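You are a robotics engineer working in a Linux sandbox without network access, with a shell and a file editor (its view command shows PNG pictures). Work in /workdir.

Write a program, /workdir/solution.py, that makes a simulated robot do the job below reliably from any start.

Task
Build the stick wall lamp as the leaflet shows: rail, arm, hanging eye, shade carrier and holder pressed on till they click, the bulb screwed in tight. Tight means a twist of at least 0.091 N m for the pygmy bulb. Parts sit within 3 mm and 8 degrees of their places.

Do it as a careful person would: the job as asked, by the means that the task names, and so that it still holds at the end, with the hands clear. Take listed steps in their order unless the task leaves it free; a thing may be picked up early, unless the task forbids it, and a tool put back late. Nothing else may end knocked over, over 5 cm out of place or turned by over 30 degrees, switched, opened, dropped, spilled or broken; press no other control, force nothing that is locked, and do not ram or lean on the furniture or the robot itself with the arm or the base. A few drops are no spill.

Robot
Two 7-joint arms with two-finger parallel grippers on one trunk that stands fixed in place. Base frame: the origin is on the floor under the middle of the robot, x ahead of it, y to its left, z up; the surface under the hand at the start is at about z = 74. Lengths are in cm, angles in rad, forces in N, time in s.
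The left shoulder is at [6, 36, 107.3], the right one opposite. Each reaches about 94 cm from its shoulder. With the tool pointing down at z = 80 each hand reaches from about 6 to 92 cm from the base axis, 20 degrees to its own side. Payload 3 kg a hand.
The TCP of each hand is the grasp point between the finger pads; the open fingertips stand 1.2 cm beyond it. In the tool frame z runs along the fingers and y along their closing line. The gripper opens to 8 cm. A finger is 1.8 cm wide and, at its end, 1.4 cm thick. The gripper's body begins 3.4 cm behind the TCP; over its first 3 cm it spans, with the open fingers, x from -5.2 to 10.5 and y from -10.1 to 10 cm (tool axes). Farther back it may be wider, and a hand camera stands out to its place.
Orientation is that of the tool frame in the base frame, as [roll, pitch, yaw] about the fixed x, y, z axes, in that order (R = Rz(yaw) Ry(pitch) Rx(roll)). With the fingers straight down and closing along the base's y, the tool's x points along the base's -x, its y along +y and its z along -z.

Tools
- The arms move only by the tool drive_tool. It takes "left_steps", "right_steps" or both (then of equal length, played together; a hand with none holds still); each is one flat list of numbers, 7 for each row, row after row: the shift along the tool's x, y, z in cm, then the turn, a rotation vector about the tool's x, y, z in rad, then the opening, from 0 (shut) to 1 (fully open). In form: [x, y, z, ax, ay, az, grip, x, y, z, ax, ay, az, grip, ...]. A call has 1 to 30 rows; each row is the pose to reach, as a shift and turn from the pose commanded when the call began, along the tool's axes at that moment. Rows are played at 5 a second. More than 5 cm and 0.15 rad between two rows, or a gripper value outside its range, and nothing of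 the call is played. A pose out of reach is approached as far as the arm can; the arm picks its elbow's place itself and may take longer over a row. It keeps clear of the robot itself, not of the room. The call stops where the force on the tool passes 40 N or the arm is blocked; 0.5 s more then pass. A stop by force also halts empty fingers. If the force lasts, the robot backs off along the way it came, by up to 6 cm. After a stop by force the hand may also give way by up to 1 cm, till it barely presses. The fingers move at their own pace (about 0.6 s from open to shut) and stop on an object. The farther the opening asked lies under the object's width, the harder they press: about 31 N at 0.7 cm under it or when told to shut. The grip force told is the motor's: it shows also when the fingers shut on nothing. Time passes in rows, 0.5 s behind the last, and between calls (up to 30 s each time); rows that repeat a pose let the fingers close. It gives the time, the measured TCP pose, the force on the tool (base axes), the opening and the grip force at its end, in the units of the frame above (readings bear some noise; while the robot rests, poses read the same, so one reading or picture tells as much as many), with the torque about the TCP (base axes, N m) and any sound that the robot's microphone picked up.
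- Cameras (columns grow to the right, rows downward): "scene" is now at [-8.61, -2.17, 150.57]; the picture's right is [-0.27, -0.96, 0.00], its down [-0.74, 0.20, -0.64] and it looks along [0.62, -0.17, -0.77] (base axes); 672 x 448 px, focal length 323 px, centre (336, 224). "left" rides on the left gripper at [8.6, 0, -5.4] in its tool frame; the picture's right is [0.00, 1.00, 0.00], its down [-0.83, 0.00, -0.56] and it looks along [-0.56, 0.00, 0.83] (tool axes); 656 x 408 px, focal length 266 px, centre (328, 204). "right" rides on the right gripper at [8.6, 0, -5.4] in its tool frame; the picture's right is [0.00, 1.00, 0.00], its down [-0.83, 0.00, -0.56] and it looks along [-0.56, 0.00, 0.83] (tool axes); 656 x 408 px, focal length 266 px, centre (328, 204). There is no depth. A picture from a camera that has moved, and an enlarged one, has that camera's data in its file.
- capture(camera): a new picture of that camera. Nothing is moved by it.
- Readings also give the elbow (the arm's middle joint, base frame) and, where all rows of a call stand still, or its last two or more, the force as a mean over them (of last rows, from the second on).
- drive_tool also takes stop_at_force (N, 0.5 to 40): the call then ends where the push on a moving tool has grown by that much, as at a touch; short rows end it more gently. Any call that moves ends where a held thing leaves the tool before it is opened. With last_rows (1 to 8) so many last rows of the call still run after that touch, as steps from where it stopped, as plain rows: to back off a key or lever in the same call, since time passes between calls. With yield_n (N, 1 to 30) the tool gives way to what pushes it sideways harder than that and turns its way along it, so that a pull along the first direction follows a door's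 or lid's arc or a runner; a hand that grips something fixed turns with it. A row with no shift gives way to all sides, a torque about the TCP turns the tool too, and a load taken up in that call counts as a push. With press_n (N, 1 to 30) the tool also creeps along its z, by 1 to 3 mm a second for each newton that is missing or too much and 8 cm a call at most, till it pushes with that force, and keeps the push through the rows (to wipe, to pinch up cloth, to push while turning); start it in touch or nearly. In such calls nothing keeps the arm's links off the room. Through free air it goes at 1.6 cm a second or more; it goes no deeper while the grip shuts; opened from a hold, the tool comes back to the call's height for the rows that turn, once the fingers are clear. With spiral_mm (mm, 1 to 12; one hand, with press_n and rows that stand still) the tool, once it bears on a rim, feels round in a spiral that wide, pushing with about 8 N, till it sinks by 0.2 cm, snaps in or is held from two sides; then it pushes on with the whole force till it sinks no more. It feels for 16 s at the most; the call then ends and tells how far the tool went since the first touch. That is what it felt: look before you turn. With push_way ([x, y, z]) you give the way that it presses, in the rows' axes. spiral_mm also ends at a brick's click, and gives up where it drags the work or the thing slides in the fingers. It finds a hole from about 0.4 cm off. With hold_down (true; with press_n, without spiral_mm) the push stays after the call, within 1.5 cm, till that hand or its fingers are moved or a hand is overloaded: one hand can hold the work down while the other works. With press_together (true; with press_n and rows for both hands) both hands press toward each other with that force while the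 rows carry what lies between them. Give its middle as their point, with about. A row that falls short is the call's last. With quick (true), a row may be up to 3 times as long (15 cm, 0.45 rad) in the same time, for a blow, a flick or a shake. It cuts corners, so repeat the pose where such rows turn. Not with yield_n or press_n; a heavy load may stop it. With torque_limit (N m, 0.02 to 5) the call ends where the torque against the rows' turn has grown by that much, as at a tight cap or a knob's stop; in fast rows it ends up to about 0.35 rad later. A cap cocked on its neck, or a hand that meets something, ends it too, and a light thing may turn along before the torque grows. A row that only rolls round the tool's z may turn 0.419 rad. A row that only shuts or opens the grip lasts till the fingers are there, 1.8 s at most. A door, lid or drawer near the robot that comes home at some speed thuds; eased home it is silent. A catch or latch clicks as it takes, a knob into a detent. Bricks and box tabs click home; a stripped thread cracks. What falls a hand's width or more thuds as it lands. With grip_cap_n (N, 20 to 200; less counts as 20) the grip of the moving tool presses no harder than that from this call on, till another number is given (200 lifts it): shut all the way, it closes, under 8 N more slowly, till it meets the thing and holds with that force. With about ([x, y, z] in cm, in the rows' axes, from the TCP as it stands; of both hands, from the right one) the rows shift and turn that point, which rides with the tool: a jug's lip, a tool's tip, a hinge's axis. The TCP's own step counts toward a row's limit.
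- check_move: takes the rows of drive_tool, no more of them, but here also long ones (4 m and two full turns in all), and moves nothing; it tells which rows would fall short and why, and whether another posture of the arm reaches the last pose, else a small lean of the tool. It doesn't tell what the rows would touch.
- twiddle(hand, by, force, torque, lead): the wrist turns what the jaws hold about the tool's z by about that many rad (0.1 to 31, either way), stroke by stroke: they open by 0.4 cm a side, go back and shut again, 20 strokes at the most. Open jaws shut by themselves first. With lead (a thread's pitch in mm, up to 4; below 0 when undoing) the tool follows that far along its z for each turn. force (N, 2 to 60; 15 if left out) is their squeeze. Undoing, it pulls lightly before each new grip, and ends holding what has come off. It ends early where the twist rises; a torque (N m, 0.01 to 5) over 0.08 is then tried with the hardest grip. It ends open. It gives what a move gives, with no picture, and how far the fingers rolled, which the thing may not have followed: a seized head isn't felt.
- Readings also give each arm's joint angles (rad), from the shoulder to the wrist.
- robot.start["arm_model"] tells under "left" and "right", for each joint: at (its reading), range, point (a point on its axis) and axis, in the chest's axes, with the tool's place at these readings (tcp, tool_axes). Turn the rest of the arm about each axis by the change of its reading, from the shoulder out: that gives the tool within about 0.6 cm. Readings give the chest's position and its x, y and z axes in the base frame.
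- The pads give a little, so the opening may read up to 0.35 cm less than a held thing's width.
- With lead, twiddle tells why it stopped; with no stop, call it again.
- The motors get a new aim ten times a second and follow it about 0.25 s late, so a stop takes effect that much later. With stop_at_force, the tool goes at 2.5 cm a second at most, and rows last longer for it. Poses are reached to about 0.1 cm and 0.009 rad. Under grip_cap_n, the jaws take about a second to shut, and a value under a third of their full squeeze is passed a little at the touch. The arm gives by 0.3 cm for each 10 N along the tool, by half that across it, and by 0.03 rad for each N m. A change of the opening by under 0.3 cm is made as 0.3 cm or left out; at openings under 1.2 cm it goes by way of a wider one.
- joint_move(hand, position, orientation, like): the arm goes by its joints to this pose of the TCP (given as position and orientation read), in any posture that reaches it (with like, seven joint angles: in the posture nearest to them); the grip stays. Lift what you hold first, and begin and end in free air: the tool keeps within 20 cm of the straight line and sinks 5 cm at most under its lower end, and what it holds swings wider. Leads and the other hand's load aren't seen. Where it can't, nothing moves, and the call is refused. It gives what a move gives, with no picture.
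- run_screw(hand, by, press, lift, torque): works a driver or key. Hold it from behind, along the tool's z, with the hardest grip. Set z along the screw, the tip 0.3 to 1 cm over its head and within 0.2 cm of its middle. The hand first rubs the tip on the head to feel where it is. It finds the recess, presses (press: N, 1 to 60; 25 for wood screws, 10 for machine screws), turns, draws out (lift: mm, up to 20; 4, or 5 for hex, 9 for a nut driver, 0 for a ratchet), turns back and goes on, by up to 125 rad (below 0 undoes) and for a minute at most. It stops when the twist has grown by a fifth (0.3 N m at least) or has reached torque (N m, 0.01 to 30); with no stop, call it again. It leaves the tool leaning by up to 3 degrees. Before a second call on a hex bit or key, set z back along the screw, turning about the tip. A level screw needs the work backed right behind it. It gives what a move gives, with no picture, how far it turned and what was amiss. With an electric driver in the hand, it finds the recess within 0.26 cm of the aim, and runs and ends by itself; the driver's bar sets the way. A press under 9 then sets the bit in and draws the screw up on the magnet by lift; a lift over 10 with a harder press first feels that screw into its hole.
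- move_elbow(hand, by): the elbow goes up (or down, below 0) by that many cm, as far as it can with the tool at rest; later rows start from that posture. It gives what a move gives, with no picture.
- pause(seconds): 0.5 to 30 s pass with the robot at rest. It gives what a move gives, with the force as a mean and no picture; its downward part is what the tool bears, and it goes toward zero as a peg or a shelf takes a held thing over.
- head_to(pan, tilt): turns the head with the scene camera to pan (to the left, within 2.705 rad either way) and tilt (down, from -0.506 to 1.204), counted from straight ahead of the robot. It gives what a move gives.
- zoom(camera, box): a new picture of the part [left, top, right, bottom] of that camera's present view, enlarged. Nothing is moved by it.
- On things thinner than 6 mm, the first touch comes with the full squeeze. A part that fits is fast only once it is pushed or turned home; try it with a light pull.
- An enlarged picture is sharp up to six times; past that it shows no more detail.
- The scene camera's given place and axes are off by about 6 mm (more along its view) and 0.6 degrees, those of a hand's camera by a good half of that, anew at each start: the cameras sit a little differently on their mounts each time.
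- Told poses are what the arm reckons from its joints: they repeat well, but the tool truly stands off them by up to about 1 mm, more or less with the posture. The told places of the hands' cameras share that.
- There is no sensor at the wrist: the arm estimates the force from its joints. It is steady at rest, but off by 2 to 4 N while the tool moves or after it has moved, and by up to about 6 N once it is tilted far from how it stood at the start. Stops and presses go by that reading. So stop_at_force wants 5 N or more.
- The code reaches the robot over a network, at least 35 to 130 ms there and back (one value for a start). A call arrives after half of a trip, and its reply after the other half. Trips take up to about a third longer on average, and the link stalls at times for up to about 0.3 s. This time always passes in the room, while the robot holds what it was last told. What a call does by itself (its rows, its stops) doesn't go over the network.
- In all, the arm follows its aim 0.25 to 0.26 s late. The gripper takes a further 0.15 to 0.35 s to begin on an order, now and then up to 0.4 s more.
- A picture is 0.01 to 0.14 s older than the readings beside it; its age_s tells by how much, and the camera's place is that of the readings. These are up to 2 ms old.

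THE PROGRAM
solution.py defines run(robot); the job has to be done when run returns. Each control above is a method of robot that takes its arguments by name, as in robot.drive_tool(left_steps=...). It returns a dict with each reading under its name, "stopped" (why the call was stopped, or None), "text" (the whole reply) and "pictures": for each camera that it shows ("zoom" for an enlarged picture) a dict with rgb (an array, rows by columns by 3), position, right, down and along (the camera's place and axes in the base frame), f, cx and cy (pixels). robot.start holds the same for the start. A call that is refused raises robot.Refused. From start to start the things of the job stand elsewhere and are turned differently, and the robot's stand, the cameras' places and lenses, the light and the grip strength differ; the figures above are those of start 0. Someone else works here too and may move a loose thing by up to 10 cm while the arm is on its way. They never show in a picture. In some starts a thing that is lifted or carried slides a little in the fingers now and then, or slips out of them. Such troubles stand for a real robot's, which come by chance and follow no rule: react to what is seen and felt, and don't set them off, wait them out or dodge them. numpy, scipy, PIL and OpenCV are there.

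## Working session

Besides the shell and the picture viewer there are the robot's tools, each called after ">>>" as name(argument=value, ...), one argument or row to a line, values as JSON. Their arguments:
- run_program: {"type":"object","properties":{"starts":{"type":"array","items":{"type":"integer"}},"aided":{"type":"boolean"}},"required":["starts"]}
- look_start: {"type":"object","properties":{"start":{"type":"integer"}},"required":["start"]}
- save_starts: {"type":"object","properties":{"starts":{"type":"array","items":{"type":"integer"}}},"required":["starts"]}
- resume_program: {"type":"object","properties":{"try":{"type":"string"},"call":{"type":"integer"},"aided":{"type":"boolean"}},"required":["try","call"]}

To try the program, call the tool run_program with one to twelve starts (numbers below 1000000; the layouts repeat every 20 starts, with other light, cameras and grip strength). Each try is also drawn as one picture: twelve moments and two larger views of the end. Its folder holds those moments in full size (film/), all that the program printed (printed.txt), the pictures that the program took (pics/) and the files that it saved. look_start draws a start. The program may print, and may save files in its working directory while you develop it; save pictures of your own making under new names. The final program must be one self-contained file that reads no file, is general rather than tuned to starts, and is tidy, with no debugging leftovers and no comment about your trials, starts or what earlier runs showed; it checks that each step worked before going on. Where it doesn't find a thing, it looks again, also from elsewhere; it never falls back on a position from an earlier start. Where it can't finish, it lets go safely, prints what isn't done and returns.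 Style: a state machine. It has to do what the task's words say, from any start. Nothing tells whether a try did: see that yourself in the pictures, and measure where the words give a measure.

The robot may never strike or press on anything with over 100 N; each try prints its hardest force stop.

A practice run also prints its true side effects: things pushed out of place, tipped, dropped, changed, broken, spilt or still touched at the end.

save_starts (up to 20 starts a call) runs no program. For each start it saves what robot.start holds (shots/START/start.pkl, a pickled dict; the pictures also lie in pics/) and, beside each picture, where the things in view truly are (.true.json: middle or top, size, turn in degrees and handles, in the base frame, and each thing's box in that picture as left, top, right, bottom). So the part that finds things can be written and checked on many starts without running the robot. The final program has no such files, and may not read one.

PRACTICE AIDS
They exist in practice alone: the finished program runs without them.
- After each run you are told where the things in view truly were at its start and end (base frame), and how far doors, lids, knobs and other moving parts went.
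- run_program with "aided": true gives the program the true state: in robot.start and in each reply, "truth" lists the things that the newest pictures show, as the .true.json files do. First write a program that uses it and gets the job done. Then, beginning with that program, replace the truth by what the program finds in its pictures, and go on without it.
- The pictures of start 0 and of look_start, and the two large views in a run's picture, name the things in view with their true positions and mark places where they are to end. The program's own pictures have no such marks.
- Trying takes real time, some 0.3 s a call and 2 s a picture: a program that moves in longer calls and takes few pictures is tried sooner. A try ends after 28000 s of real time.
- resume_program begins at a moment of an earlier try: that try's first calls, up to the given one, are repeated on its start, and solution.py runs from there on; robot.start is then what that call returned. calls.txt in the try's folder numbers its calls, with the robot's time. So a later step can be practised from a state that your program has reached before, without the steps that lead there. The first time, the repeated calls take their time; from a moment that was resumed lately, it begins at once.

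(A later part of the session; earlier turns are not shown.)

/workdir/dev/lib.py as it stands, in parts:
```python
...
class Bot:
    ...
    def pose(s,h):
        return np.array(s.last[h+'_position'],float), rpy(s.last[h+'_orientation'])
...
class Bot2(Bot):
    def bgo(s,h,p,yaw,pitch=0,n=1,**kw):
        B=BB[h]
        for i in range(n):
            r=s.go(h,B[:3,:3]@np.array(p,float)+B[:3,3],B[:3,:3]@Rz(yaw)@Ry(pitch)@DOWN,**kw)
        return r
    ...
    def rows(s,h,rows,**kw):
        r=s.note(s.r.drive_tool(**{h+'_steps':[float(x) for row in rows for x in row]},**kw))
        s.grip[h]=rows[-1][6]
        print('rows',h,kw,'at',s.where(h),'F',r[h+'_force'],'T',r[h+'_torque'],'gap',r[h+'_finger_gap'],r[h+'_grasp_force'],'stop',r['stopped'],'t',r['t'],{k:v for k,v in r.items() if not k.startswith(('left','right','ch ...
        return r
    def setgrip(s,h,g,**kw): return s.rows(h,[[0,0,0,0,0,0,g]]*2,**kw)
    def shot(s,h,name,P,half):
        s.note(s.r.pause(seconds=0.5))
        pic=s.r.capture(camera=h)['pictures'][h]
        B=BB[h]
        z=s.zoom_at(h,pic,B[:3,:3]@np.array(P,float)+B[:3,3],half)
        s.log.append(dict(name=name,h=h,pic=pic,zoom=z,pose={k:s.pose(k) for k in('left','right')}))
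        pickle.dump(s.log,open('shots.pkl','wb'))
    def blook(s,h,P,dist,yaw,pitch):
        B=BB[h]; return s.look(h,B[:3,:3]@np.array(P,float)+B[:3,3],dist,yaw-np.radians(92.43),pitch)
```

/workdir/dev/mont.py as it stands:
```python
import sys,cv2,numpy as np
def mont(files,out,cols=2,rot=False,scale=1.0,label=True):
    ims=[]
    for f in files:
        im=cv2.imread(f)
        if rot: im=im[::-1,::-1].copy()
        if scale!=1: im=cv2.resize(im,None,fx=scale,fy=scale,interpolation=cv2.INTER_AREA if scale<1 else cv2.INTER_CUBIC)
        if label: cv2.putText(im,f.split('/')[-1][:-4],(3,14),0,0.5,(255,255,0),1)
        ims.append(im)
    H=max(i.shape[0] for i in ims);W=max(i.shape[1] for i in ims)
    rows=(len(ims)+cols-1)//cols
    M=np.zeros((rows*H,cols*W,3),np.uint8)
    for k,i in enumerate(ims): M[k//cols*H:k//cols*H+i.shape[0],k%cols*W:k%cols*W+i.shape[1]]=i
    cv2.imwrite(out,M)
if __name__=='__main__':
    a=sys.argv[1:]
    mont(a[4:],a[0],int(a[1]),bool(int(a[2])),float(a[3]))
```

>>> run_program(
  starts=[0],
  aided=true,
)

```text
start 0: the program ran to its end; ended at 45 s after 42 calls; force stops 0; side effects: none; picture: runs/007_start0/film.png
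truly, at the start (base frame, cm): slatted back plate middle [52.9, -13.6, 76.6], turned -92.0 degrees; triangle brace middle [52.2, 5.0, 79.1], turned -92.0 degrees; triangle brace middle [59.1, 4.7, 79.1], turned -92.0 degrees; drum shade middle [55.1, -43.2, 81.6], turned -92.0 degrees; notched rail middle [43.2, 7.4, 77.2], turned -92.0 degrees; forked arm middle [58.1, 15.2, 81.8], turned -92.0 degrees; hanging eye middle [47.7, 17.9, 76.5], turned -92.0 degrees; shade carrier middle [42.6, -32.1, 77.2], turned -92.0 degrees; ribbed bulb holder middle [54.5, -32.7, 78.1], turned -92.0 degrees; pygmy bulb middle [42.1, -42.6, 79.1], turned -92.0 degrees; green craft board middle [50.9, -13.5, 76.1], turned -92.0 degrees; stick wall lamp leaflet middle [81.0, -12.3, 87.3], turned -89.0 degrees
truly, at the end (base frame, cm): slatted back plate middle [52.7, -13.7, 76.6], turned -92.0 degrees; triangle brace middle [52.2, 5.0, 79.1], turned -92.0 degrees; triangle brace middle [59.2, 4.7, 79.1], turned -92.0 degrees; drum shade middle [55.1, -43.2, 81.6], turned -92.0 degrees; notched rail middle [52.8, -12.4, 77.1], turned -92.0 degrees; forked arm middle [58.1, 15.2, 81.8], turned -92.0 degrees; hanging eye middle [47.7, 17.9, 76.5], turned -92.0 degrees; shade carrier middle [42.6, -32.1, 77.2], turned -92.0 degrees; ribbed bulb holder middle [54.5, -32.7, 78.1], turned -92.0 degrees; pygmy bulb middle [42.1, -42.6, 79.1], turned -92.0 degrees; green craft board middle [50.9, -13.5, 76.1], turned -92.0 degrees; stick wall lamp leaflet middle [81.0, -12.3, 87.3], turned -89.0 degrees
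0.0, 0.0], [0.0, 1.0, 0.0], [0.0, 0.0, 1.0]]
head pan, tilt: [-0.271, 0.871]
stopped in row 9 (left hand): the force on the tool changed by as much as was asked; the commanded pose now lies on the row's line, as far along as the tool got
rows left {'press_n': 20} at [-1.181  2.099  1.803] F [-3.7, 3.2, 19.8] T [0.31, 0.06, -0.05] gap 0.94 30.9 stop None t 34.9 {}
t: 34.9
left_position: [52.94, -12.3, 77.7]
left_orientation: [3.138, 0.004, 1.536]
left_force: [-3.7, 3.2, 19.8]
left_mean force: [-3.67, 3.26, 18.3]
left_torque: [0.31, 0.06, -0.05]
left_finger_gap: 0.94
left_grasp_force: 30.9
left_joint angles: [0.567, 0.819, 0.257, 1.677, -0.297, 0.679, -0.628]
left_elbow: [28.9, 18.89, 123.11]
right_position: [52.14, -28.17, 97.66]
right_orientation: [-3.14, 0.797, -1.616]
right_force: [-1.0, 0.6, -0.1]
right_mean force: [-0.97, 0.53, 0.02]
right_torque: [0.01, 0.07, -0.04]
right_finger_gap: 8.01
right_grasp_force: 0.1
right_joint angles: [0.195, -0.037, -0.265, 2.447, 0.972, 1.03, -2.251]
right_elbow: [13.1, -36.8, 139.19]
left joints allow a turn about the tool's z of: [3.316, -3.316]
chest position: [-0.04, 0.02, 107.3]
chest axes: [[1.0, 0.0, 0.0004], [0.0, 1.0, -0.0002], [-0.0004, 0.0002, 1.0]]
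head pan, tilt: [-0.271, 0.871]
rows left {'press_n': 30} at [-1.123  2.131  1.803] F [-5.5, 6.7, 31.1] T [0.36, 0.12, -0.09] gap 0.94 31.0 stop None t 38.9 {}
t: 38.9
left_position: [52.97, -12.36, 77.7]
left_orientation: [3.134, 0.005, 1.534]
left_force: [-5.5, 6.7, 31.1]
left_mean force: [-6.77, 6.87, 29.46]
left_torque: [0.36, 0.12, -0.09]
left_finger_gap: 0.94
left_grasp_force: 31.0
left_joint angles: [0.567, 0.82, 0.255, 1.674, -0.298, 0.679, -0.628]
left_elbow: [29.02, 18.9, 123.0]
right_position: [52.09, -28.15, 97.66]
right_orientation: [-3.14, 0.796, -1.616]
right_force: [-1.0, 0.6, 0.0]
right_mean force: [-0.96, 0.54, 0.01]
right_torque: [0.04, 0.07, -0.02]
right_finger_gap: 8.01
right_grasp_force: 0.0
right_joint angles: [0.195, -0.037, -0.265, 2.447, 0.972, 1.03, -2.251]
right_elbow: [13.1, -36.8, 139.19]
left joints allow a turn about the tool's z of: [3.316, -3.316]
chest position: [-0.05, 0.03, 107.3]
chest axes: [[1.0, 0.0, 0.0007], [0.0, 1.0, -0.0003], [-0.0007, 0.0003, 1.0]]
head pan, tilt: [-0.271, 0.871]
rows left {} at [-1.124  2.151  1.853] F [0.5, -0.7, 0.5] T [0.34, 0.12, -0.08] gap 2.42 0.2 stop None t 42.6 {}
go left [ 52.85  -12.182  87.897] err [-0.11   0.192 -1.717] [ 0.007  0.008 -0.002] F [0.9, -2.8, -0.5] gap 2.42 stop None t 43.8
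```

```bash
cd /workdir; grep -v -E '^(left_|right_|chest|head|t:|left joints)' runs/007_start0/printed.txt;  python3 dev/mont.py v/a.png 2 1 1 runs/007_start0/pics/*zoom.png
```

```text
go left [43.177  7.441 95.911] err [ 0.013 -0.031  0.009] [-0.     0.    -0.006] F [1.0, 0.8, -0.7] gap 3.18 stop None t 3.2
go right [ 52.189 -28.181  97.629] err [ 0.001 -0.009 -0.019] [-0.002 -0.004 -0.002] F [0.5, -0.4, -0.7] gap 8.01 stop None t 6.4
go left [43.171  7.45  79.911] err [-0.041  0.01  -0.091] [-0.     0.001 -0.001] F [0.9, -1.4, 0.7] gap 3.18 stop None t 8.0
go left [43.17   7.451 77.611] err [0.    0.029 0.019] [-0.     0.001 -0.001] F [0.1, -1.0, 0.7] gap 3.18 stop None t 8.8
go left [43.17   7.451 77.611] err [-0.01   0.059  0.039] [-0.     0.001 -0.001] F [0.1, -0.9, 0.7] gap 3.18 stop None t 9.6
rows left {} at [-20.523  -8.411   1.749] F [0.2, -1.1, 1.0] T [0.14, 0.02, -0.09] gap 0.94 30.9 stop None t 12.4 {}
go left [43.175  7.444 89.911] err [-0.135 -0.014 -0.041] [ 0.006 -0.002 -0.001] F [1.3, -0.5, -0.6] gap 0.94 stop None t 13.8
go left [53.008 -8.487 89.899] err [-0.018 -0.153  0.131] [-0.001 -0.006 -0.001] F [-0.5, 0.3, -0.9] gap 0.94 stop None t 15.4
go left [53.008 -8.487 89.899] err [-0.008 -0.023  0.051] [-0.006  0.005 -0.006] F [-0.3, -0.4, -1.1] gap 0.94 stop None t 20.2
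go left [ 52.847 -12.178  78.897] err [-0.017 -0.002 -0.057] [-0.004  0.    -0.003] F [-0.2, 0.0, -1.0] gap 0.94 stop None t 24.8
go left [ 52.847 -12.178  78.897] err [-0.037  0.028  0.023] [-0.002  0.    -0.001] F [0.5, 0.2, -1.5] gap 0.94 stop None t 25.6
go left [ 52.847 -12.178  78.897] err [ 0.033 -0.032  0.013] [ 0.006 -0.002 -0.001] F [0.0, -0.2, -1.2] gap 0.94 stop None t 26.4
go left [ 52.847 -12.178  78.897] err [-0.027  0.028  0.033] [-0.002  0.     0.008] F [0.0, 0.0, -0.9] gap 0.94 stop None t 27.2
rows left {'stop_at_force': 8} at [-1.266  1.975  1.813] F [0.1, -0.5, 1.3] T [0.22, -0.03, -0.02] gap 0.94 31.0 stop stopped in row 9 (left hand): the force on the tool changed by as much as was asked; the commanded pose now lies on the row's line, as far along as the tool got t 30.9 {}
stopped in row 9 (left hand): the force on the tool changed by as much as was asked; the commanded pose now lies on the row's line, as far along as the tool got
rows left {'press_n': 20} at [-1.181  2.099  1.803] F [-3.7, 3.2, 19.8] T [0.31, 0.06, -0.05] gap 0.94 30.9 stop None t 34.9 {}
rows left {'press_n': 30} at [-1.123  2.131  1.803] F [-5.5, 6.7, 31.1] T [0.36, 0.12, -0.09] gap 0.94 31.0 stop None t 38.9 {}
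rows left {} at [-1.124  2.151  1.853] F [0.5, -0.7, 0.5] T [0.34, 0.12, -0.08] gap 2.42 0.2 stop None t 42.6 {}
go left [ 52.85  -12.182  87.897] err [-0.11   0.192 -1.717] [ 0.007  0.008 -0.002] F [0.9, -2.8, -0.5] gap 2.42 stop None t 43.8
```

View /workdir/v/a.png

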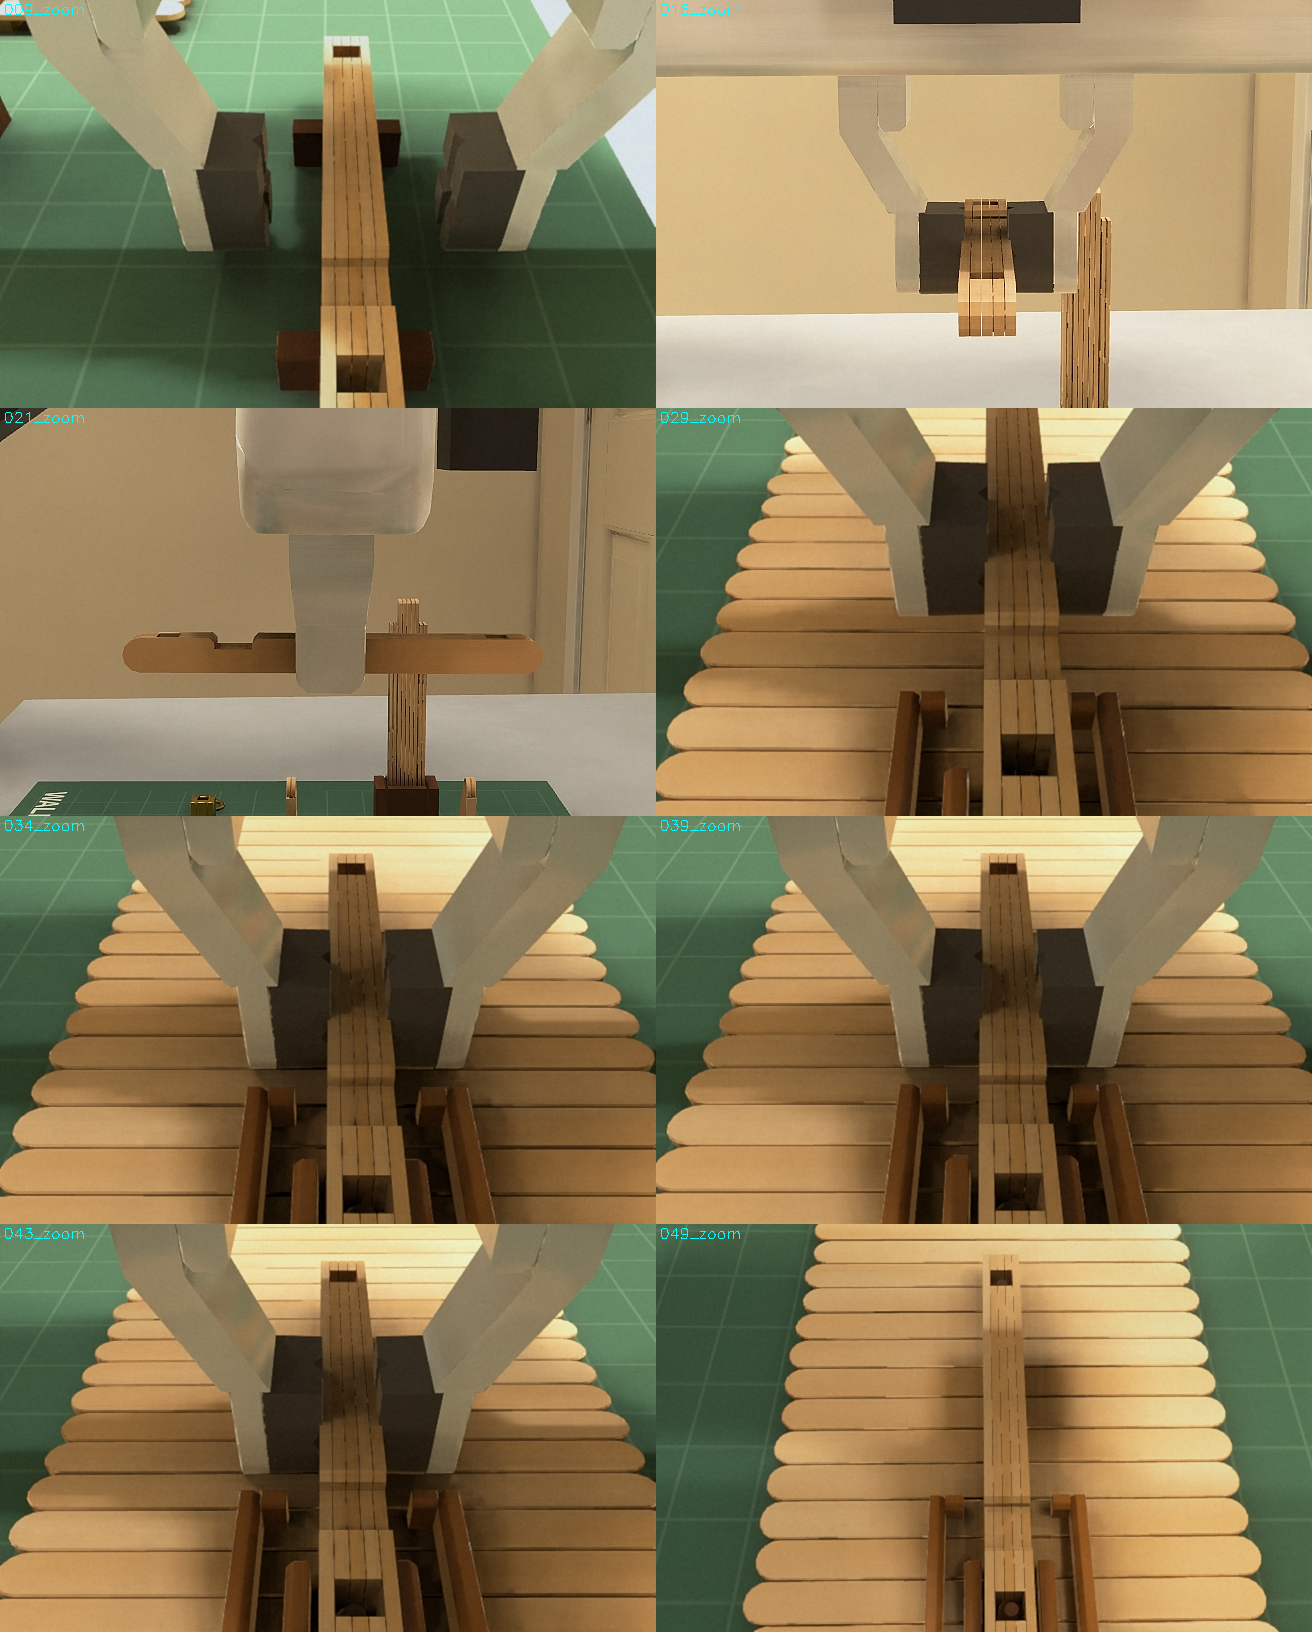

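```bash
cd /workdir; cat > dev/e1.py <<'EOF'
def run(robot):
    b=Bot2(robot)
    L='left';Rr='right'
    def down(h,d,F,st=0.2):
        n=int(np.ceil(d/st))
        return b.rows(h,[[0,0,d*i/n,0,0,0,b.grip[h]] for i in range(1,n+1)],stop_at_force=F)
    b.bgo(L,[-20.5,-8.5,20],0,grip=0.4)
    b.blook(Rr,[-5,2,14],32,np.pi,-0.9)
    b.bgo(L,[-20.5,-8.5,4],0)
    b.bgo(L,[-20.5,-8.5,2.25],0,n=2)
    r=b.setgrip(L,0)
    b.bgo(L,[-20.5,-8.5,10],0)
    b.bgo(L,[-1.3,2,10],0)
    b.bgo(L,[-1.3,2,3.4],0,n=3)
    down(L,2,6)
    r=down(L,1,12,0.1); print(r['text'])
    down(L,1,20,0.1)
    b.shot(L,'press',[-1.3,2,1.3],6)
    b.setgrip(L,0.3)
    b.bgo(L,[-1.3,2,14],0)
    for y0,y1 in((7.5,3.2),(0.5,0.8)):
        b.bgo(L,[-16.9,y0,14],0)
        b.bgo(L,[-16.9,y0,6.0],0,n=2)
        b.setgrip(L,0)
        b.bgo(L,[-16.9,y0,15],0)
        b.bgo(L,[-4.4,y1,15],0)
        b.shot(L,'brace held',[-5,y1,12],6)
        b.bgo(L,[-4.4,y1,7.6],0,n=3)
        b.shot(L,'brace over',[-5,y1,4],6)
        down(L,2,5)
        b.shot(L,'brace in',[-5,y1,4],6)
        b.setgrip(L,0.155)
        b.bgo(L,[-4.4,y1,14],0)
        b.setgrip(L,0.4)
    b.bgo(L,[-29,6,16],0)
    b.bgo(L,[-29,6,9.8],0,n=2)
    b.setgrip(L,0)
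    b.bgo(L,[-29,6,23],0)
    b.bgo(L,[-5,2,23],0)
    b.shot(Rr,'arm held',[-5,2,15],4)
    b.shot(Rr,'arm held',[-5,2,19],11)
    b.bgo(L,[-5,2,23],np.pi/2)
    b.shot(Rr,'arm held',[-5,2,15],4)
    b.bgo(L,[-4,2,18],0,n=3)
    b.shot(L,'arm over',[-4,2,8],6)
    b.bgo(L,[-4,2,12],0,n=3)
    b.shot(L,'arm over',[-4,2,3],5)
    down(L,3,6)
    down(L,1,12,0.1)
    down(L,1,20,0.1)
    b.shot(L,'arm in',[-4,2,3],5)
    b.setgrip(L,0.4)
    b.bgo(L,[-4,2,20],0)
EOF
cat dev/lib.py dev/e1.py > solution.py
```

```text
(no output)
```

>>> run_program(
  starts=[0],
  aided=true,
)

```text
start 0: the program ran to its end; ended at 107 s after 99 calls; force stops 0; side effects: none; picture: runs/008_start0/film.png
truly, at the start (base frame, cm): slatted back plate middle [52.9, -13.6, 76.6], turned -92.0 degrees; triangle brace middle [52.2, 5.0, 79.1], turned -92.0 degrees; triangle brace middle [59.1, 4.7, 79.1], turned -92.0 degrees; drum shade middle [55.1, -43.2, 81.6], turned -92.0 degrees; notched rail middle [43.2, 7.4, 77.2], turned -92.0 degrees; forked arm middle [58.1, 15.2, 81.8], turned -92.0 degrees; hanging eye middle [47.7, 17.9, 76.5], turned -92.0 degrees; shade carrier middle [42.6, -32.1, 77.2], turned -92.0 degrees; ribbed bulb holder middle [54.5, -32.7, 78.1], turned -92.0 degrees; pygmy bulb middle [42.1, -42.6, 79.1], turned -92.0 degrees; green craft board middle [50.9, -13.5, 76.1], turned -92.0 degrees; stick wall lamp leaflet middle [81.0, -12.3, 87.3], turned -89.0 degrees
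truly, at the end (base frame, cm): slatted back plate middle [52.8, -13.6, 76.6], turned -92.0 degrees; triangle brace middle [51.9, -7.6, 79.7], turned -93.0 degrees; triangle brace middle [54.3, -7.7, 79.7], turned -92.0 degrees; drum shade middle [55.1, -43.2, 81.6], turned -92.0 degrees; notched rail middle [52.9, -12.3, 77.0], turned -92.0 degrees; forked arm middle [53.0, -9.6, 82.5], turned -93.0 degrees; hanging eye middle [47.7, 17.9, 76.5], turned -92.0 degrees; shade carrier middle [42.6, -32.1, 77.2], turned -92.0 degrees; ribbed bulb holder middle [54.5, -32.7, 78.1], turned -92.0 degrees; pygmy bulb middle [42.1, -42.6, 79.1], turned -92.0 degrees; green craft board middle [50.9, -13.5, 76.1], turned -92.0 degrees; stick wall lamp leaflet middle [81.0, -12.3, 87.3], turned -89.0 degrees
 -1.2] gap 3.25 stop None t 70.3
go left [58.02  15.324 85.709] err [-0.04  -0.044 -0.009] [0.003 0.005 0.001] F [0.8, -0.2, 1.1] gap 3.25 stop None t 71.3
go left [58.02  15.324 85.709] err [ 0.03   0.066 -0.009] [-0.001 -0.004  0.001] F [0.2, -0.2, 0.5] gap 3.25 stop None t 72.1
rows left {} at [-29.046   6.008   9.781] F [0.1, -0.1, 0.6] T [-0.01, 0.03, -0.21] gap 1.82 30.9 stop None t 73.6 {}
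go left [58.025 15.317 98.909] err [ 0.025  0.023 -0.019] [0.002 0.001 0.001] F [1.1, 0.6, -0.7] gap 1.82 stop None t 75.0
go left [53.011 -8.491 98.899] err [-0.061  0.041  0.071] [-0.004  0.001 -0.004] F [0.1, -0.3, 0.0] gap 1.82 stop None t 77.0
go left [53.011 -8.491 98.899] err [-0.001  0.001  0.011] [-0.002  0.002 -0.001] F [1.0, 0.2, 0.1] gap 1.82 stop None t 82.9
go left [52.967 -9.488 93.898] err [0.083 0.008 0.062] [ 0.008 -0.002  0.006] F [1.0, 0.4, 0.7] gap 1.82 stop None t 87.5
go left [52.967 -9.488 93.898] err [-0.017  0.038 -0.038] [-0.     0.    -0.001] F [1.6, 0.3, 1.4] gap 1.82 stop None t 88.3
go left [52.967 -9.488 93.898] err [-0.037 -0.082 -0.048] [-0.     0.    -0.001] F [1.7, 0.3, 1.2] gap 1.82 stop None t 89.1
go left [52.965 -9.485 87.898] err [ 0.035 -0.035  0.112] [-0.003 -0.002 -0.003] F [0.6, -0.2, 0.4] gap 1.82 stop None t 91.5
go left [52.965 -9.485 87.898] err [ 0.005 -0.025 -0.048] [-0.     0.    -0.001] F [1.0, 0.0, 0.3] gap 1.82 stop None t 92.3
go left [52.965 -9.485 87.898] err [-0.015  0.095 -0.048] [-0.     0.    -0.001] F [1.1, 0.1, 0.2] gap 1.82 stop None t 93.1
rows left {'stop_at_force': 6} at [-4.006  2.035 10.692] F [0.1, -0.4, 1.2] T [0.06, 0.04, -0.06] gap 1.82 30.9 stop stopped in row 10 (left hand): the force on the tool changed by as much as was asked; the commanded pose now lies on the row's line, as far along as the tool got t 97.1 {}
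rows left {'stop_at_force': 12} at [-3.994  2.006 10.682] F [0.0, -0.7, 2.6] T [0.23, 0.04, -0.11] gap 1.82 31.4 stop stopped in row 9 (left hand): the force on the tool changed by as much as was asked; the commanded pose now lies on the row's line, as far along as the tool got t 99.5 {}
rows left {'stop_at_force': 20} at [-3.936  2.048 10.402] F [-0.9, 2.0, 15.7] T [0.23, 0.24, -0.09] gap 1.82 31.6 stop None t 102.1 {'heard': 'snap, snap'}
rows left {} at [-3.926  2.049 10.412] F [-0.1, -0.5, -0.6] T [0.11, 0.06, -0.06] gap 3.22 0.0 stop None t 105.5 {}
go left [52.968 -9.489 95.898] err [-0.128  0.129 -0.938] [-0.002  0.    -0.001] F [0.6, -0.1, -1.7] gap 3.22 stop None t 106.7
```

```bash
cd /workdir; R=$(ls -d runs/* | tail -1); echo $R; grep -v -E '^(left_|right_|chest|head|t:|left joints|go )' $R/printed.txt | sed 's/: the force on the tool changed by as much.*as the tool got//';  python3 dev/mont.py v/a.png 3 1 0.75 $R/pics/*zoom.png
```

```text
runs/008_start0
rows left {} at [-20.501  -8.46    2.219] F [-1.1, -0.5, 0.6] T [-0.12, -0.06, -0.11] gap 0.94 30.9 stop None t 11.2 {}
rows left {'stop_at_force': 6} at [-1.179  2.038  2.153] F [-0.6, 0.5, 0.5] T [0.11, -0.06, -0.06] gap 0.94 31.1 stop stopped in row 9 (left hand) t 19.1 {}
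rows left {'stop_at_force': 12} at [-1.208  2.027  2.143] F [-0.7, 0.2, 1.2] T [-0.05, -0.12, -0.04] gap 0.94 30.7 stop stopped in row 8 (left hand) t 21.4 {}
stopped in row 8 (left hand)
rows left {'stop_at_force': 20} at [-1.188  2.028  2.113] F [-4.2, 4.2, 18.8] T [0.0, 0.04, -0.09] gap 0.94 30.4 stop None t 24.0 {}
rows left {} at [-1.152  2.12   2.093] F [-1.4, 0.3, 0.0] T [0.01, -0.08, -0.02] gap 2.42 0.1 stop None t 27.2 {}
rows left {} at [-16.95    7.583   5.918] F [0.2, -0.4, 0.9] T [0.2, -0.06, -0.09] gap 0.35 30.7 stop None t 33.5 {}
rows left {'stop_at_force': 5} at [-4.393  3.192  6.492] F [1.5, 0.1, 2.0] T [-0.04, 0.02, 0.29] gap 0.35 30.8 stop stopped in row 8 (left hand) t 43.7 {}
rows left {} at [-4.393  3.192  6.492] F [1.6, 0.0, 1.8] T [-0.04, 0.06, 0.28] gap 1.23 0.1 stop None t 46.4 {}
rows left {} at [-4.486  3.165 14.002] F [1.3, -1.4, -0.4] T [0.19, -0.06, -0.14] gap 3.25 0.0 stop None t 48.9 {}
rows left {} at [-16.979   0.486   6.045] F [0.1, -0.3, 0.4] T [0.07, -0.13, -0.12] gap 0.35 31.0 stop None t 53.9 {}
rows left {'stop_at_force': 5} at [-4.384  0.85   7.101] F [0.0, -1.1, -1.0] T [0.04, -0.08, -0.17] gap 0.35 31.1 stop stopped in row 5 (left hand) t 63.5 {}
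rows left {} at [-4.475  0.876  7.141] F [0.0, -1.1, -0.4] T [0.06, -0.06, -0.16] gap 1.23 0.0 stop None t 66.1 {}
rows left {} at [-4.345  0.799 14.001] F [0.2, -0.7, 0.3] T [0.0, -0.03, -0.22] gap 3.25 0.1 stop None t 68.3 {}
rows left {} at [-29.046   6.008   9.781] F [0.1, -0.1, 0.6] T [-0.01, 0.03, -0.21] gap 1.82 30.9 stop None t 73.6 {}
rows left {'stop_at_force': 6} at [-4.006  2.035 10.692] F [0.1, -0.4, 1.2] T [0.06, 0.04, -0.06] gap 1.82 30.9 stop stopped in row 10 (left hand) t 97.1 {}
rows left {'stop_at_force': 12} at [-3.994  2.006 10.682] F [0.0, -0.7, 2.6] T [0.23, 0.04, -0.11] gap 1.82 31.4 stop stopped in row 9 (left hand) t 99.5 {}
rows left {'stop_at_force': 20} at [-3.936  2.048 10.402] F [-0.9, 2.0, 15.7] T [0.23, 0.24, -0.09] gap 1.82 31.6 stop None t 102.1 {'heard': 'snap, snap'}
rows left {} at [-3.926  2.049 10.412] F [-0.1, -0.5, -0.6] T [0.11, 0.06, -0.06] gap 3.22 0.0 stop None t 105.5 {}
```

View /workdir/v/a.png

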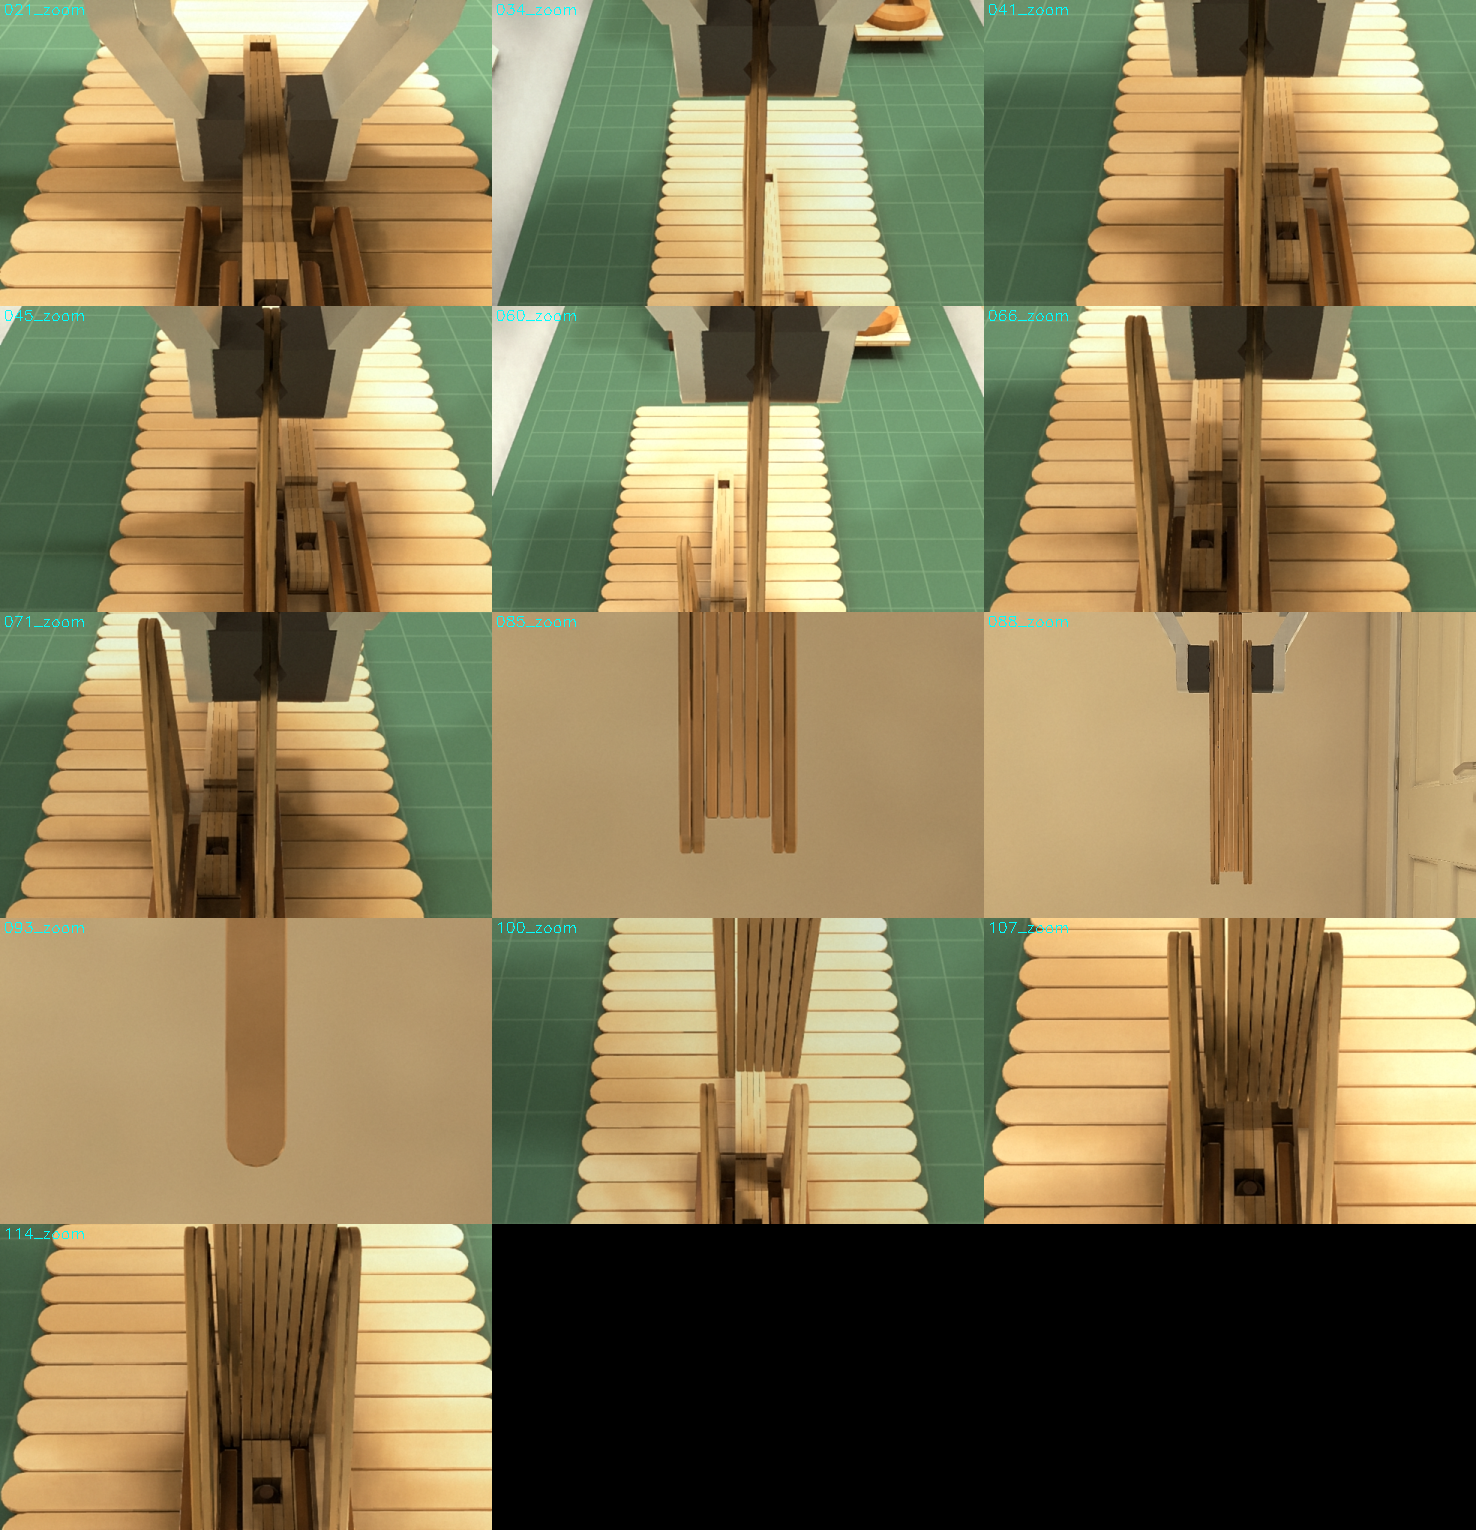

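```bash
cd /workdir; cat > dev/e1.py <<'EOF'
def run(robot):
    b=Bot2(robot); b.grip['left']=0.4
    L='left';Rr='right'
    def down(h,d,F,st=0.2):
        n=int(np.ceil(d/st)); v=b.pose(h)[1].T@[0,0,-1.]
        return b.rows(h,[list(v*d*i/n)+[0,0,0,b.grip[h]] for i in range(1,n+1)],stop_at_force=F)
    b.bgo(L,[-30.25,-4.5,14],0,-0.25)
    b.bgo(L,[-30.25,-4.5,1.55],0,-0.25,n=2)
    b.setgrip(L,0)
    b.bgo(L,[-30.25,-4.5,8],0,-0.25)
    b.bgo(L,[-10.0,2.05,8],0,-0.25)
    b.bgo(L,[-10.0,2.05,3.5],0,-0.25,n=3)
    b.shot(L,'eye over',[-10,2,2],4)
    b.shot(Rr,'eye over',[-8,2,8],14)
    down(L,2,6); down(L,1,20,0.1)
    b.shot(L,'eye in',[-10,2,2],4)
    b.setgrip(L,0.3)
    b.bgo(L,[-12,2.05,10],0,-0.25)
    b.bgo(L,[-25,2.05,20],0,0)
    b.blook(L,[-4,2,17],30,0,-0.9)
    Y=np.pi
    b.bgo(Rr,[19,-7.5,20],Y)
    b.bgo(Rr,[19,-7.5,1.8],Y,n=2)
    b.shot(Rr,'carrier pre',[19,-7.5,2],6)
    b.setgrip(Rr,0)
    b.bgo(Rr,[19,-7.5,20],Y)
    b.bgo(Rr,[-3.95,2.05,22],Y)
    b.shot(L,'carrier held',[-4,2,21],5)
    b.bgo(Rr,[-3.95,2.05,14.8],Y,n=3)
    b.shot(L,'carrier over',[-4,2,13],5)
    b.shot(Rr,'carrier over',[-4,2,13],6)
    down(Rr,2.5,6); down(Rr,1.2,22,0.1)
    b.shot(L,'carrier in',[-4,2,13],5)
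    b.setgrip(Rr,1)
    b.bgo(Rr,[-4,2.05,20],Y)
    b.bgo(Rr,[19,4.5,20],Y)
    b.bgo(Rr,[19,4.5,3.3],Y,n=2)
    b.setgrip(Rr,0)
    b.bgo(Rr,[19,4.5,20],Y)
    b.bgo(Rr,[-3.95,2.05,20],Y)
    b.bgo(Rr,[-3.95,2.05,17.6],Y,n=3)
    b.shot(L,'holder over',[-4,2,15],5)
    b.shot(Rr,'holder over',[-4,2,15],6)
    down(Rr,2.5,6); down(Rr,1.2,22,0.1)
    b.shot(L,'holder in',[-4,2,15],5)
    b.setgrip(Rr,0.7)
    b.bgo(Rr,[-4,2.05,25],Y)
    b.bgo(Rr,[29.5,-7.5,25],Y)
    b.bgo(Rr,[29.5,-7.5,12],np.pi/2)
    b.bgo(Rr,[29.5,-7.5,4.4],np.pi/2,n=2)
    b.setgrip(Rr,0,grip_cap_n=20)
    b.bgo(Rr,[29.5,-7.5,25],np.pi/2)
    b.bgo(Rr,[-3.95,2.05,25],np.pi/2)
    b.bgo(Rr,[-3.95,2.05,22.3],np.pi/2,n=3)
    b.shot(L,'bulb over',[-4,2,20],6)
    b.shot(Rr,'bulb over',[-4,2,19],6)
    down(Rr,2.5,5)
    b.shot(L,'bulb in',[-4,2,20],6)
EOF
sed -i 's/^    b.bgo(Rr,\[29.5,-7.5,12\],np.pi\/2)/    b.bgo(Rr,[29.5,-7.5,25],np.pi\/2)/' dev/e1.py
cat dev/lib.py dev/e1.py > solution.py
```

```text
(no output)
```

>>> resume_program(
  try="008_start0",
  call=99,
  aided=true,
)

```text
start 0: the program ran to its end; ended at 210 s after 94 calls; force stops 0; side effects: wl bulb is still touched; picture: runs/009_start0/film.png
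truly, at the start (base frame, cm): slatted back plate middle [52.9, -13.6, 76.6], turned -92.0 degrees; triangle brace middle [52.2, 5.0, 79.1], turned -92.0 degrees; triangle brace middle [59.1, 4.7, 79.1], turned -92.0 degrees; drum shade middle [55.1, -43.2, 81.6], turned -92.0 degrees; notched rail middle [43.2, 7.4, 77.2], turned -92.0 degrees; forked arm middle [58.1, 15.2, 81.8], turned -92.0 degrees; hanging eye middle [47.7, 17.9, 76.5], turned -92.0 degrees; shade carrier middle [42.6, -32.1, 77.2], turned -92.0 degrees; ribbed bulb holder middle [54.5, -32.7, 78.1], turned -92.0 degrees; pygmy bulb middle [42.1, -42.6, 79.1], turned -92.0 degrees; green craft board middle [50.9, -13.5, 76.1], turned -92.0 degrees; stick wall lamp leaflet middle [81.0, -12.3, 87.3], turned -89.0 degrees
truly, at the end (base frame, cm): slatted back plate middle [52.8, -13.5, 76.6], turned -93.0 degrees; triangle brace middle [51.9, -7.4, 79.7], turned -93.0 degrees; triangle brace middle [54.3, -7.5, 79.7], turned -93.0 degrees; drum shade middle [55.0, -43.2, 81.6], turned -92.0 degrees; notched rail middle [52.9, -12.2, 77.0], turned -93.0 degrees; forked arm middle [53.0, -9.5, 82.5], turned -93.0 degrees; hanging eye middle [53.4, -2.5, 77.2], turned -93.0 degrees; shade carrier middle [53.1, -9.5, 88.9], turned -92.0 degrees; ribbed bulb holder middle [53.1, -9.5, 91.5], turned -93.0 degrees; pygmy bulb middle [53.1, -9.6, 95.2], turned -93.0 degrees; green craft board middle [50.8, -13.5, 76.1], turned -92.0 degrees; stick wall lamp leaflet middle [81.0, -12.3, 87.3], turned -89.0 degrees
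0.128 0.019 0.068] [0.004 0.003 0.002] F [-1.8, 2.3, 4.1] gap 2.83 stop None t 171.9
go right [53.032 -9.569 93.632] err [-0.022 -0.021  0.038] [-0.003  0.003  0.002] F [-0.6, 2.6, 3.6] gap 2.83 stop None t 172.7
rows right {'stop_at_force': 6} at [-3.98   2.057 17.448] F [-0.9, 2.8, 0.4] T [-0.18, -0.01, 0.09] gap 2.83 31.0 stop stopped in row 4 (right hand): the force on the tool changed by as much as was asked; the commanded pose now lies on the row's line, as far along as the tool got t 176.8 {}
rows right {'stop_at_force': 22} at [-4.03   2.056 16.908] F [-2.1, 2.6, 13.9] T [-0.29, -0.01, 0.09] gap 2.83 31.2 stop None t 179.8 {'heard': 'snap'}
rows right {} at [-4.039  2.035 16.938] F [-0.9, 2.7, -0.2] T [-0.25, -0.03, 0.06] gap 5.63 0.1 stop None t 183.3 {}
go right [ 53.039  -9.514 101.032] err [-0.039 -0.046 -0.712] [-0.004  0.006  0.   ] F [0.4, 1.4, -1.2] gap 5.63 stop None t 184.5
go right [ 42.081 -42.58  101.062] err [-0.141  0.    -0.012] [0.004 0.001 0.004] F [0.7, 1.5, -1.2] gap 5.63 stop None t 186.9
go right [ 42.081 -42.58  101.062] err [ 0.089  0.01  -0.012] [-0.005 -0.002 -0.01 ] F [0.0, 0.8, -0.7] gap 5.63 stop None t 190.1
go right [ 42.066 -42.594  80.462] err [-0.016  0.064  0.108] [ 0.002 -0.001  0.002] F [-3.4, -0.7, 1.1] gap 5.63 stop None t 191.9
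go right [ 42.066 -42.594  80.462] err [ 0.074  0.014 -0.032] [ 0.002 -0.003  0.002] F [-2.2, -0.8, 0.4] gap 5.63 stop None t 192.7
rows right {'grip_cap_n': 20} at [29.554 -7.453  4.298] F [-1.8, -0.3, 0.4] T [0.15, -0.08, 0.01] gap 2.48 18.5 stop None t 195.2 {}
go right [ 42.081 -42.58  101.062] err [-0.051  0.11  -0.062] [-0.005  0.001  0.002] F [-0.7, 1.2, -1.6] gap 2.48 stop None t 197.0
go right [ 53.037  -9.564 101.032] err [ 0.043 -0.056  0.108] [ 0.004 -0.003 -0.001] F [0.7, 1.7, -0.1] gap 2.48 stop None t 200.1
go right [53.035 -9.566 98.332] err [-0.015  0.026 -0.012] [-0.005 -0.    -0.001] F [-1.7, 1.6, -0.6] gap 2.48 stop None t 201.7
go right [53.035 -9.566 98.332] err [ 0.075 -0.004 -0.012] [0.004 0.004 0.008] F [-1.4, 1.7, -1.1] gap 2.48 stop None t 202.5
go right [53.035 -9.566 98.332] err [-0.075  0.016  0.098] [ 0.002  0.003 -0.001] F [-1.8, 1.5, -0.6] gap 2.48 stop None t 203.3
rows right {'stop_at_force': 5} at [-3.936  2.027 20.358] F [-0.9, 1.3, 1.1] T [-0.1, -0.02, 0.04] gap 2.48 18.4 stop stopped in row 12 (right hand): the force on the tool changed by as much as was asked; the commanded pose now lies on the row's line, as far along as the tool got t 209.1 {}
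```

```bash
cd /workdir; R=$(ls -d runs/* | tail -1); echo $R; grep -v -E '^(left_|right_|chest|head|t:|left joints|go )' $R/printed.txt | sed 's/: the force on the tool changed by as much.*as the tool got//'; ls $R/pics/*zoom.png | wc -l; python3 dev/mont.py v/a.png 3 1 0.75 $(ls $R/pics/*zoom.png | tail -13)
```

```text
runs/009_start0
rows left {} at [-30.279  -4.461   1.556] F [2.3, 0.1, -0.7] T [0.11, 0.13, -0.12] gap 1.12 30.7 stop None t 112.3 {}
rows left {'stop_at_force': 6} at [-9.899  2.089  2.959] F [0.0, -0.2, 0.1] T [0.2, 0.11, 0.1] gap 1.12 31.0 stop stopped in row 5 (left hand) t 122.2 {}
rows left {'stop_at_force': 20} at [-9.88   2.109  2.929] F [-0.4, -0.2, 0.4] T [0.17, 0.27, 0.04] gap 1.12 30.9 stop stopped in row 10 (left hand) t 125.2 {}
rows left {} at [-9.888  2.059  2.919] F [-0.1, -0.5, 0.2] T [0.14, 0.26, -0.06] gap 2.42 0.0 stop None t 127.9 {}
rows right {} at [19.054 -7.476  1.835] F [-0.8, 0.2, 0.8] T [0.04, 0.03, 0.08] gap 5.71 30.7 stop None t 140.5 {}
rows right {'stop_at_force': 6} at [-3.953  2.071 13.868] F [0.3, 1.5, -0.8] T [-0.02, 0.11, 0.02] gap 5.71 31.5 stop stopped in row 8 (right hand) t 152.9 {}
rows right {'stop_at_force': 22} at [-4.037  2.158 13.538] F [-1.0, 1.8, 15.8] T [-0.15, 0.07, 0.15] gap 5.71 30.6 stop None t 156.0 {}
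rows right {} at [-4.035  2.128 13.568] F [0.0, 1.8, 0.5] T [-0.12, 0.1, 0.13] gap 8.01 0.2 stop None t 159.6 {}
rows right {} at [19.004  4.592  3.614] F [0.2, 0.5, 17.2] T [-1.13, 0.06, 0.07] gap 2.83 31.2 stop None t 166.7 {}
rows right {'stop_at_force': 6} at [-3.98   2.057 17.448] F [-0.9, 2.8, 0.4] T [-0.18, -0.01, 0.09] gap 2.83 31.0 stop stopped in row 4 (right hand) t 176.8 {}
rows right {'stop_at_force': 22} at [-4.03   2.056 16.908] F [-2.1, 2.6, 13.9] T [-0.29, -0.01, 0.09] gap 2.83 31.2 stop None t 179.8 {'heard': 'snap'}
rows right {} at [-4.039  2.035 16.938] F [-0.9, 2.7, -0.2] T [-0.25, -0.03, 0.06] gap 5.63 0.1 stop None t 183.3 {}
rows right {'grip_cap_n': 20} at [29.554 -7.453  4.298] F [-1.8, -0.3, 0.4] T [0.15, -0.08, 0.01] gap 2.48 18.5 stop None t 195.2 {}
rows right {'stop_at_force': 5} at [-3.936  2.027 20.358] F [-0.9, 1.3, 1.1] T [-0.1, -0.02, 0.04] gap 2.48 18.4 stop stopped in row 12 (right hand) t 209.1 {}
14
```

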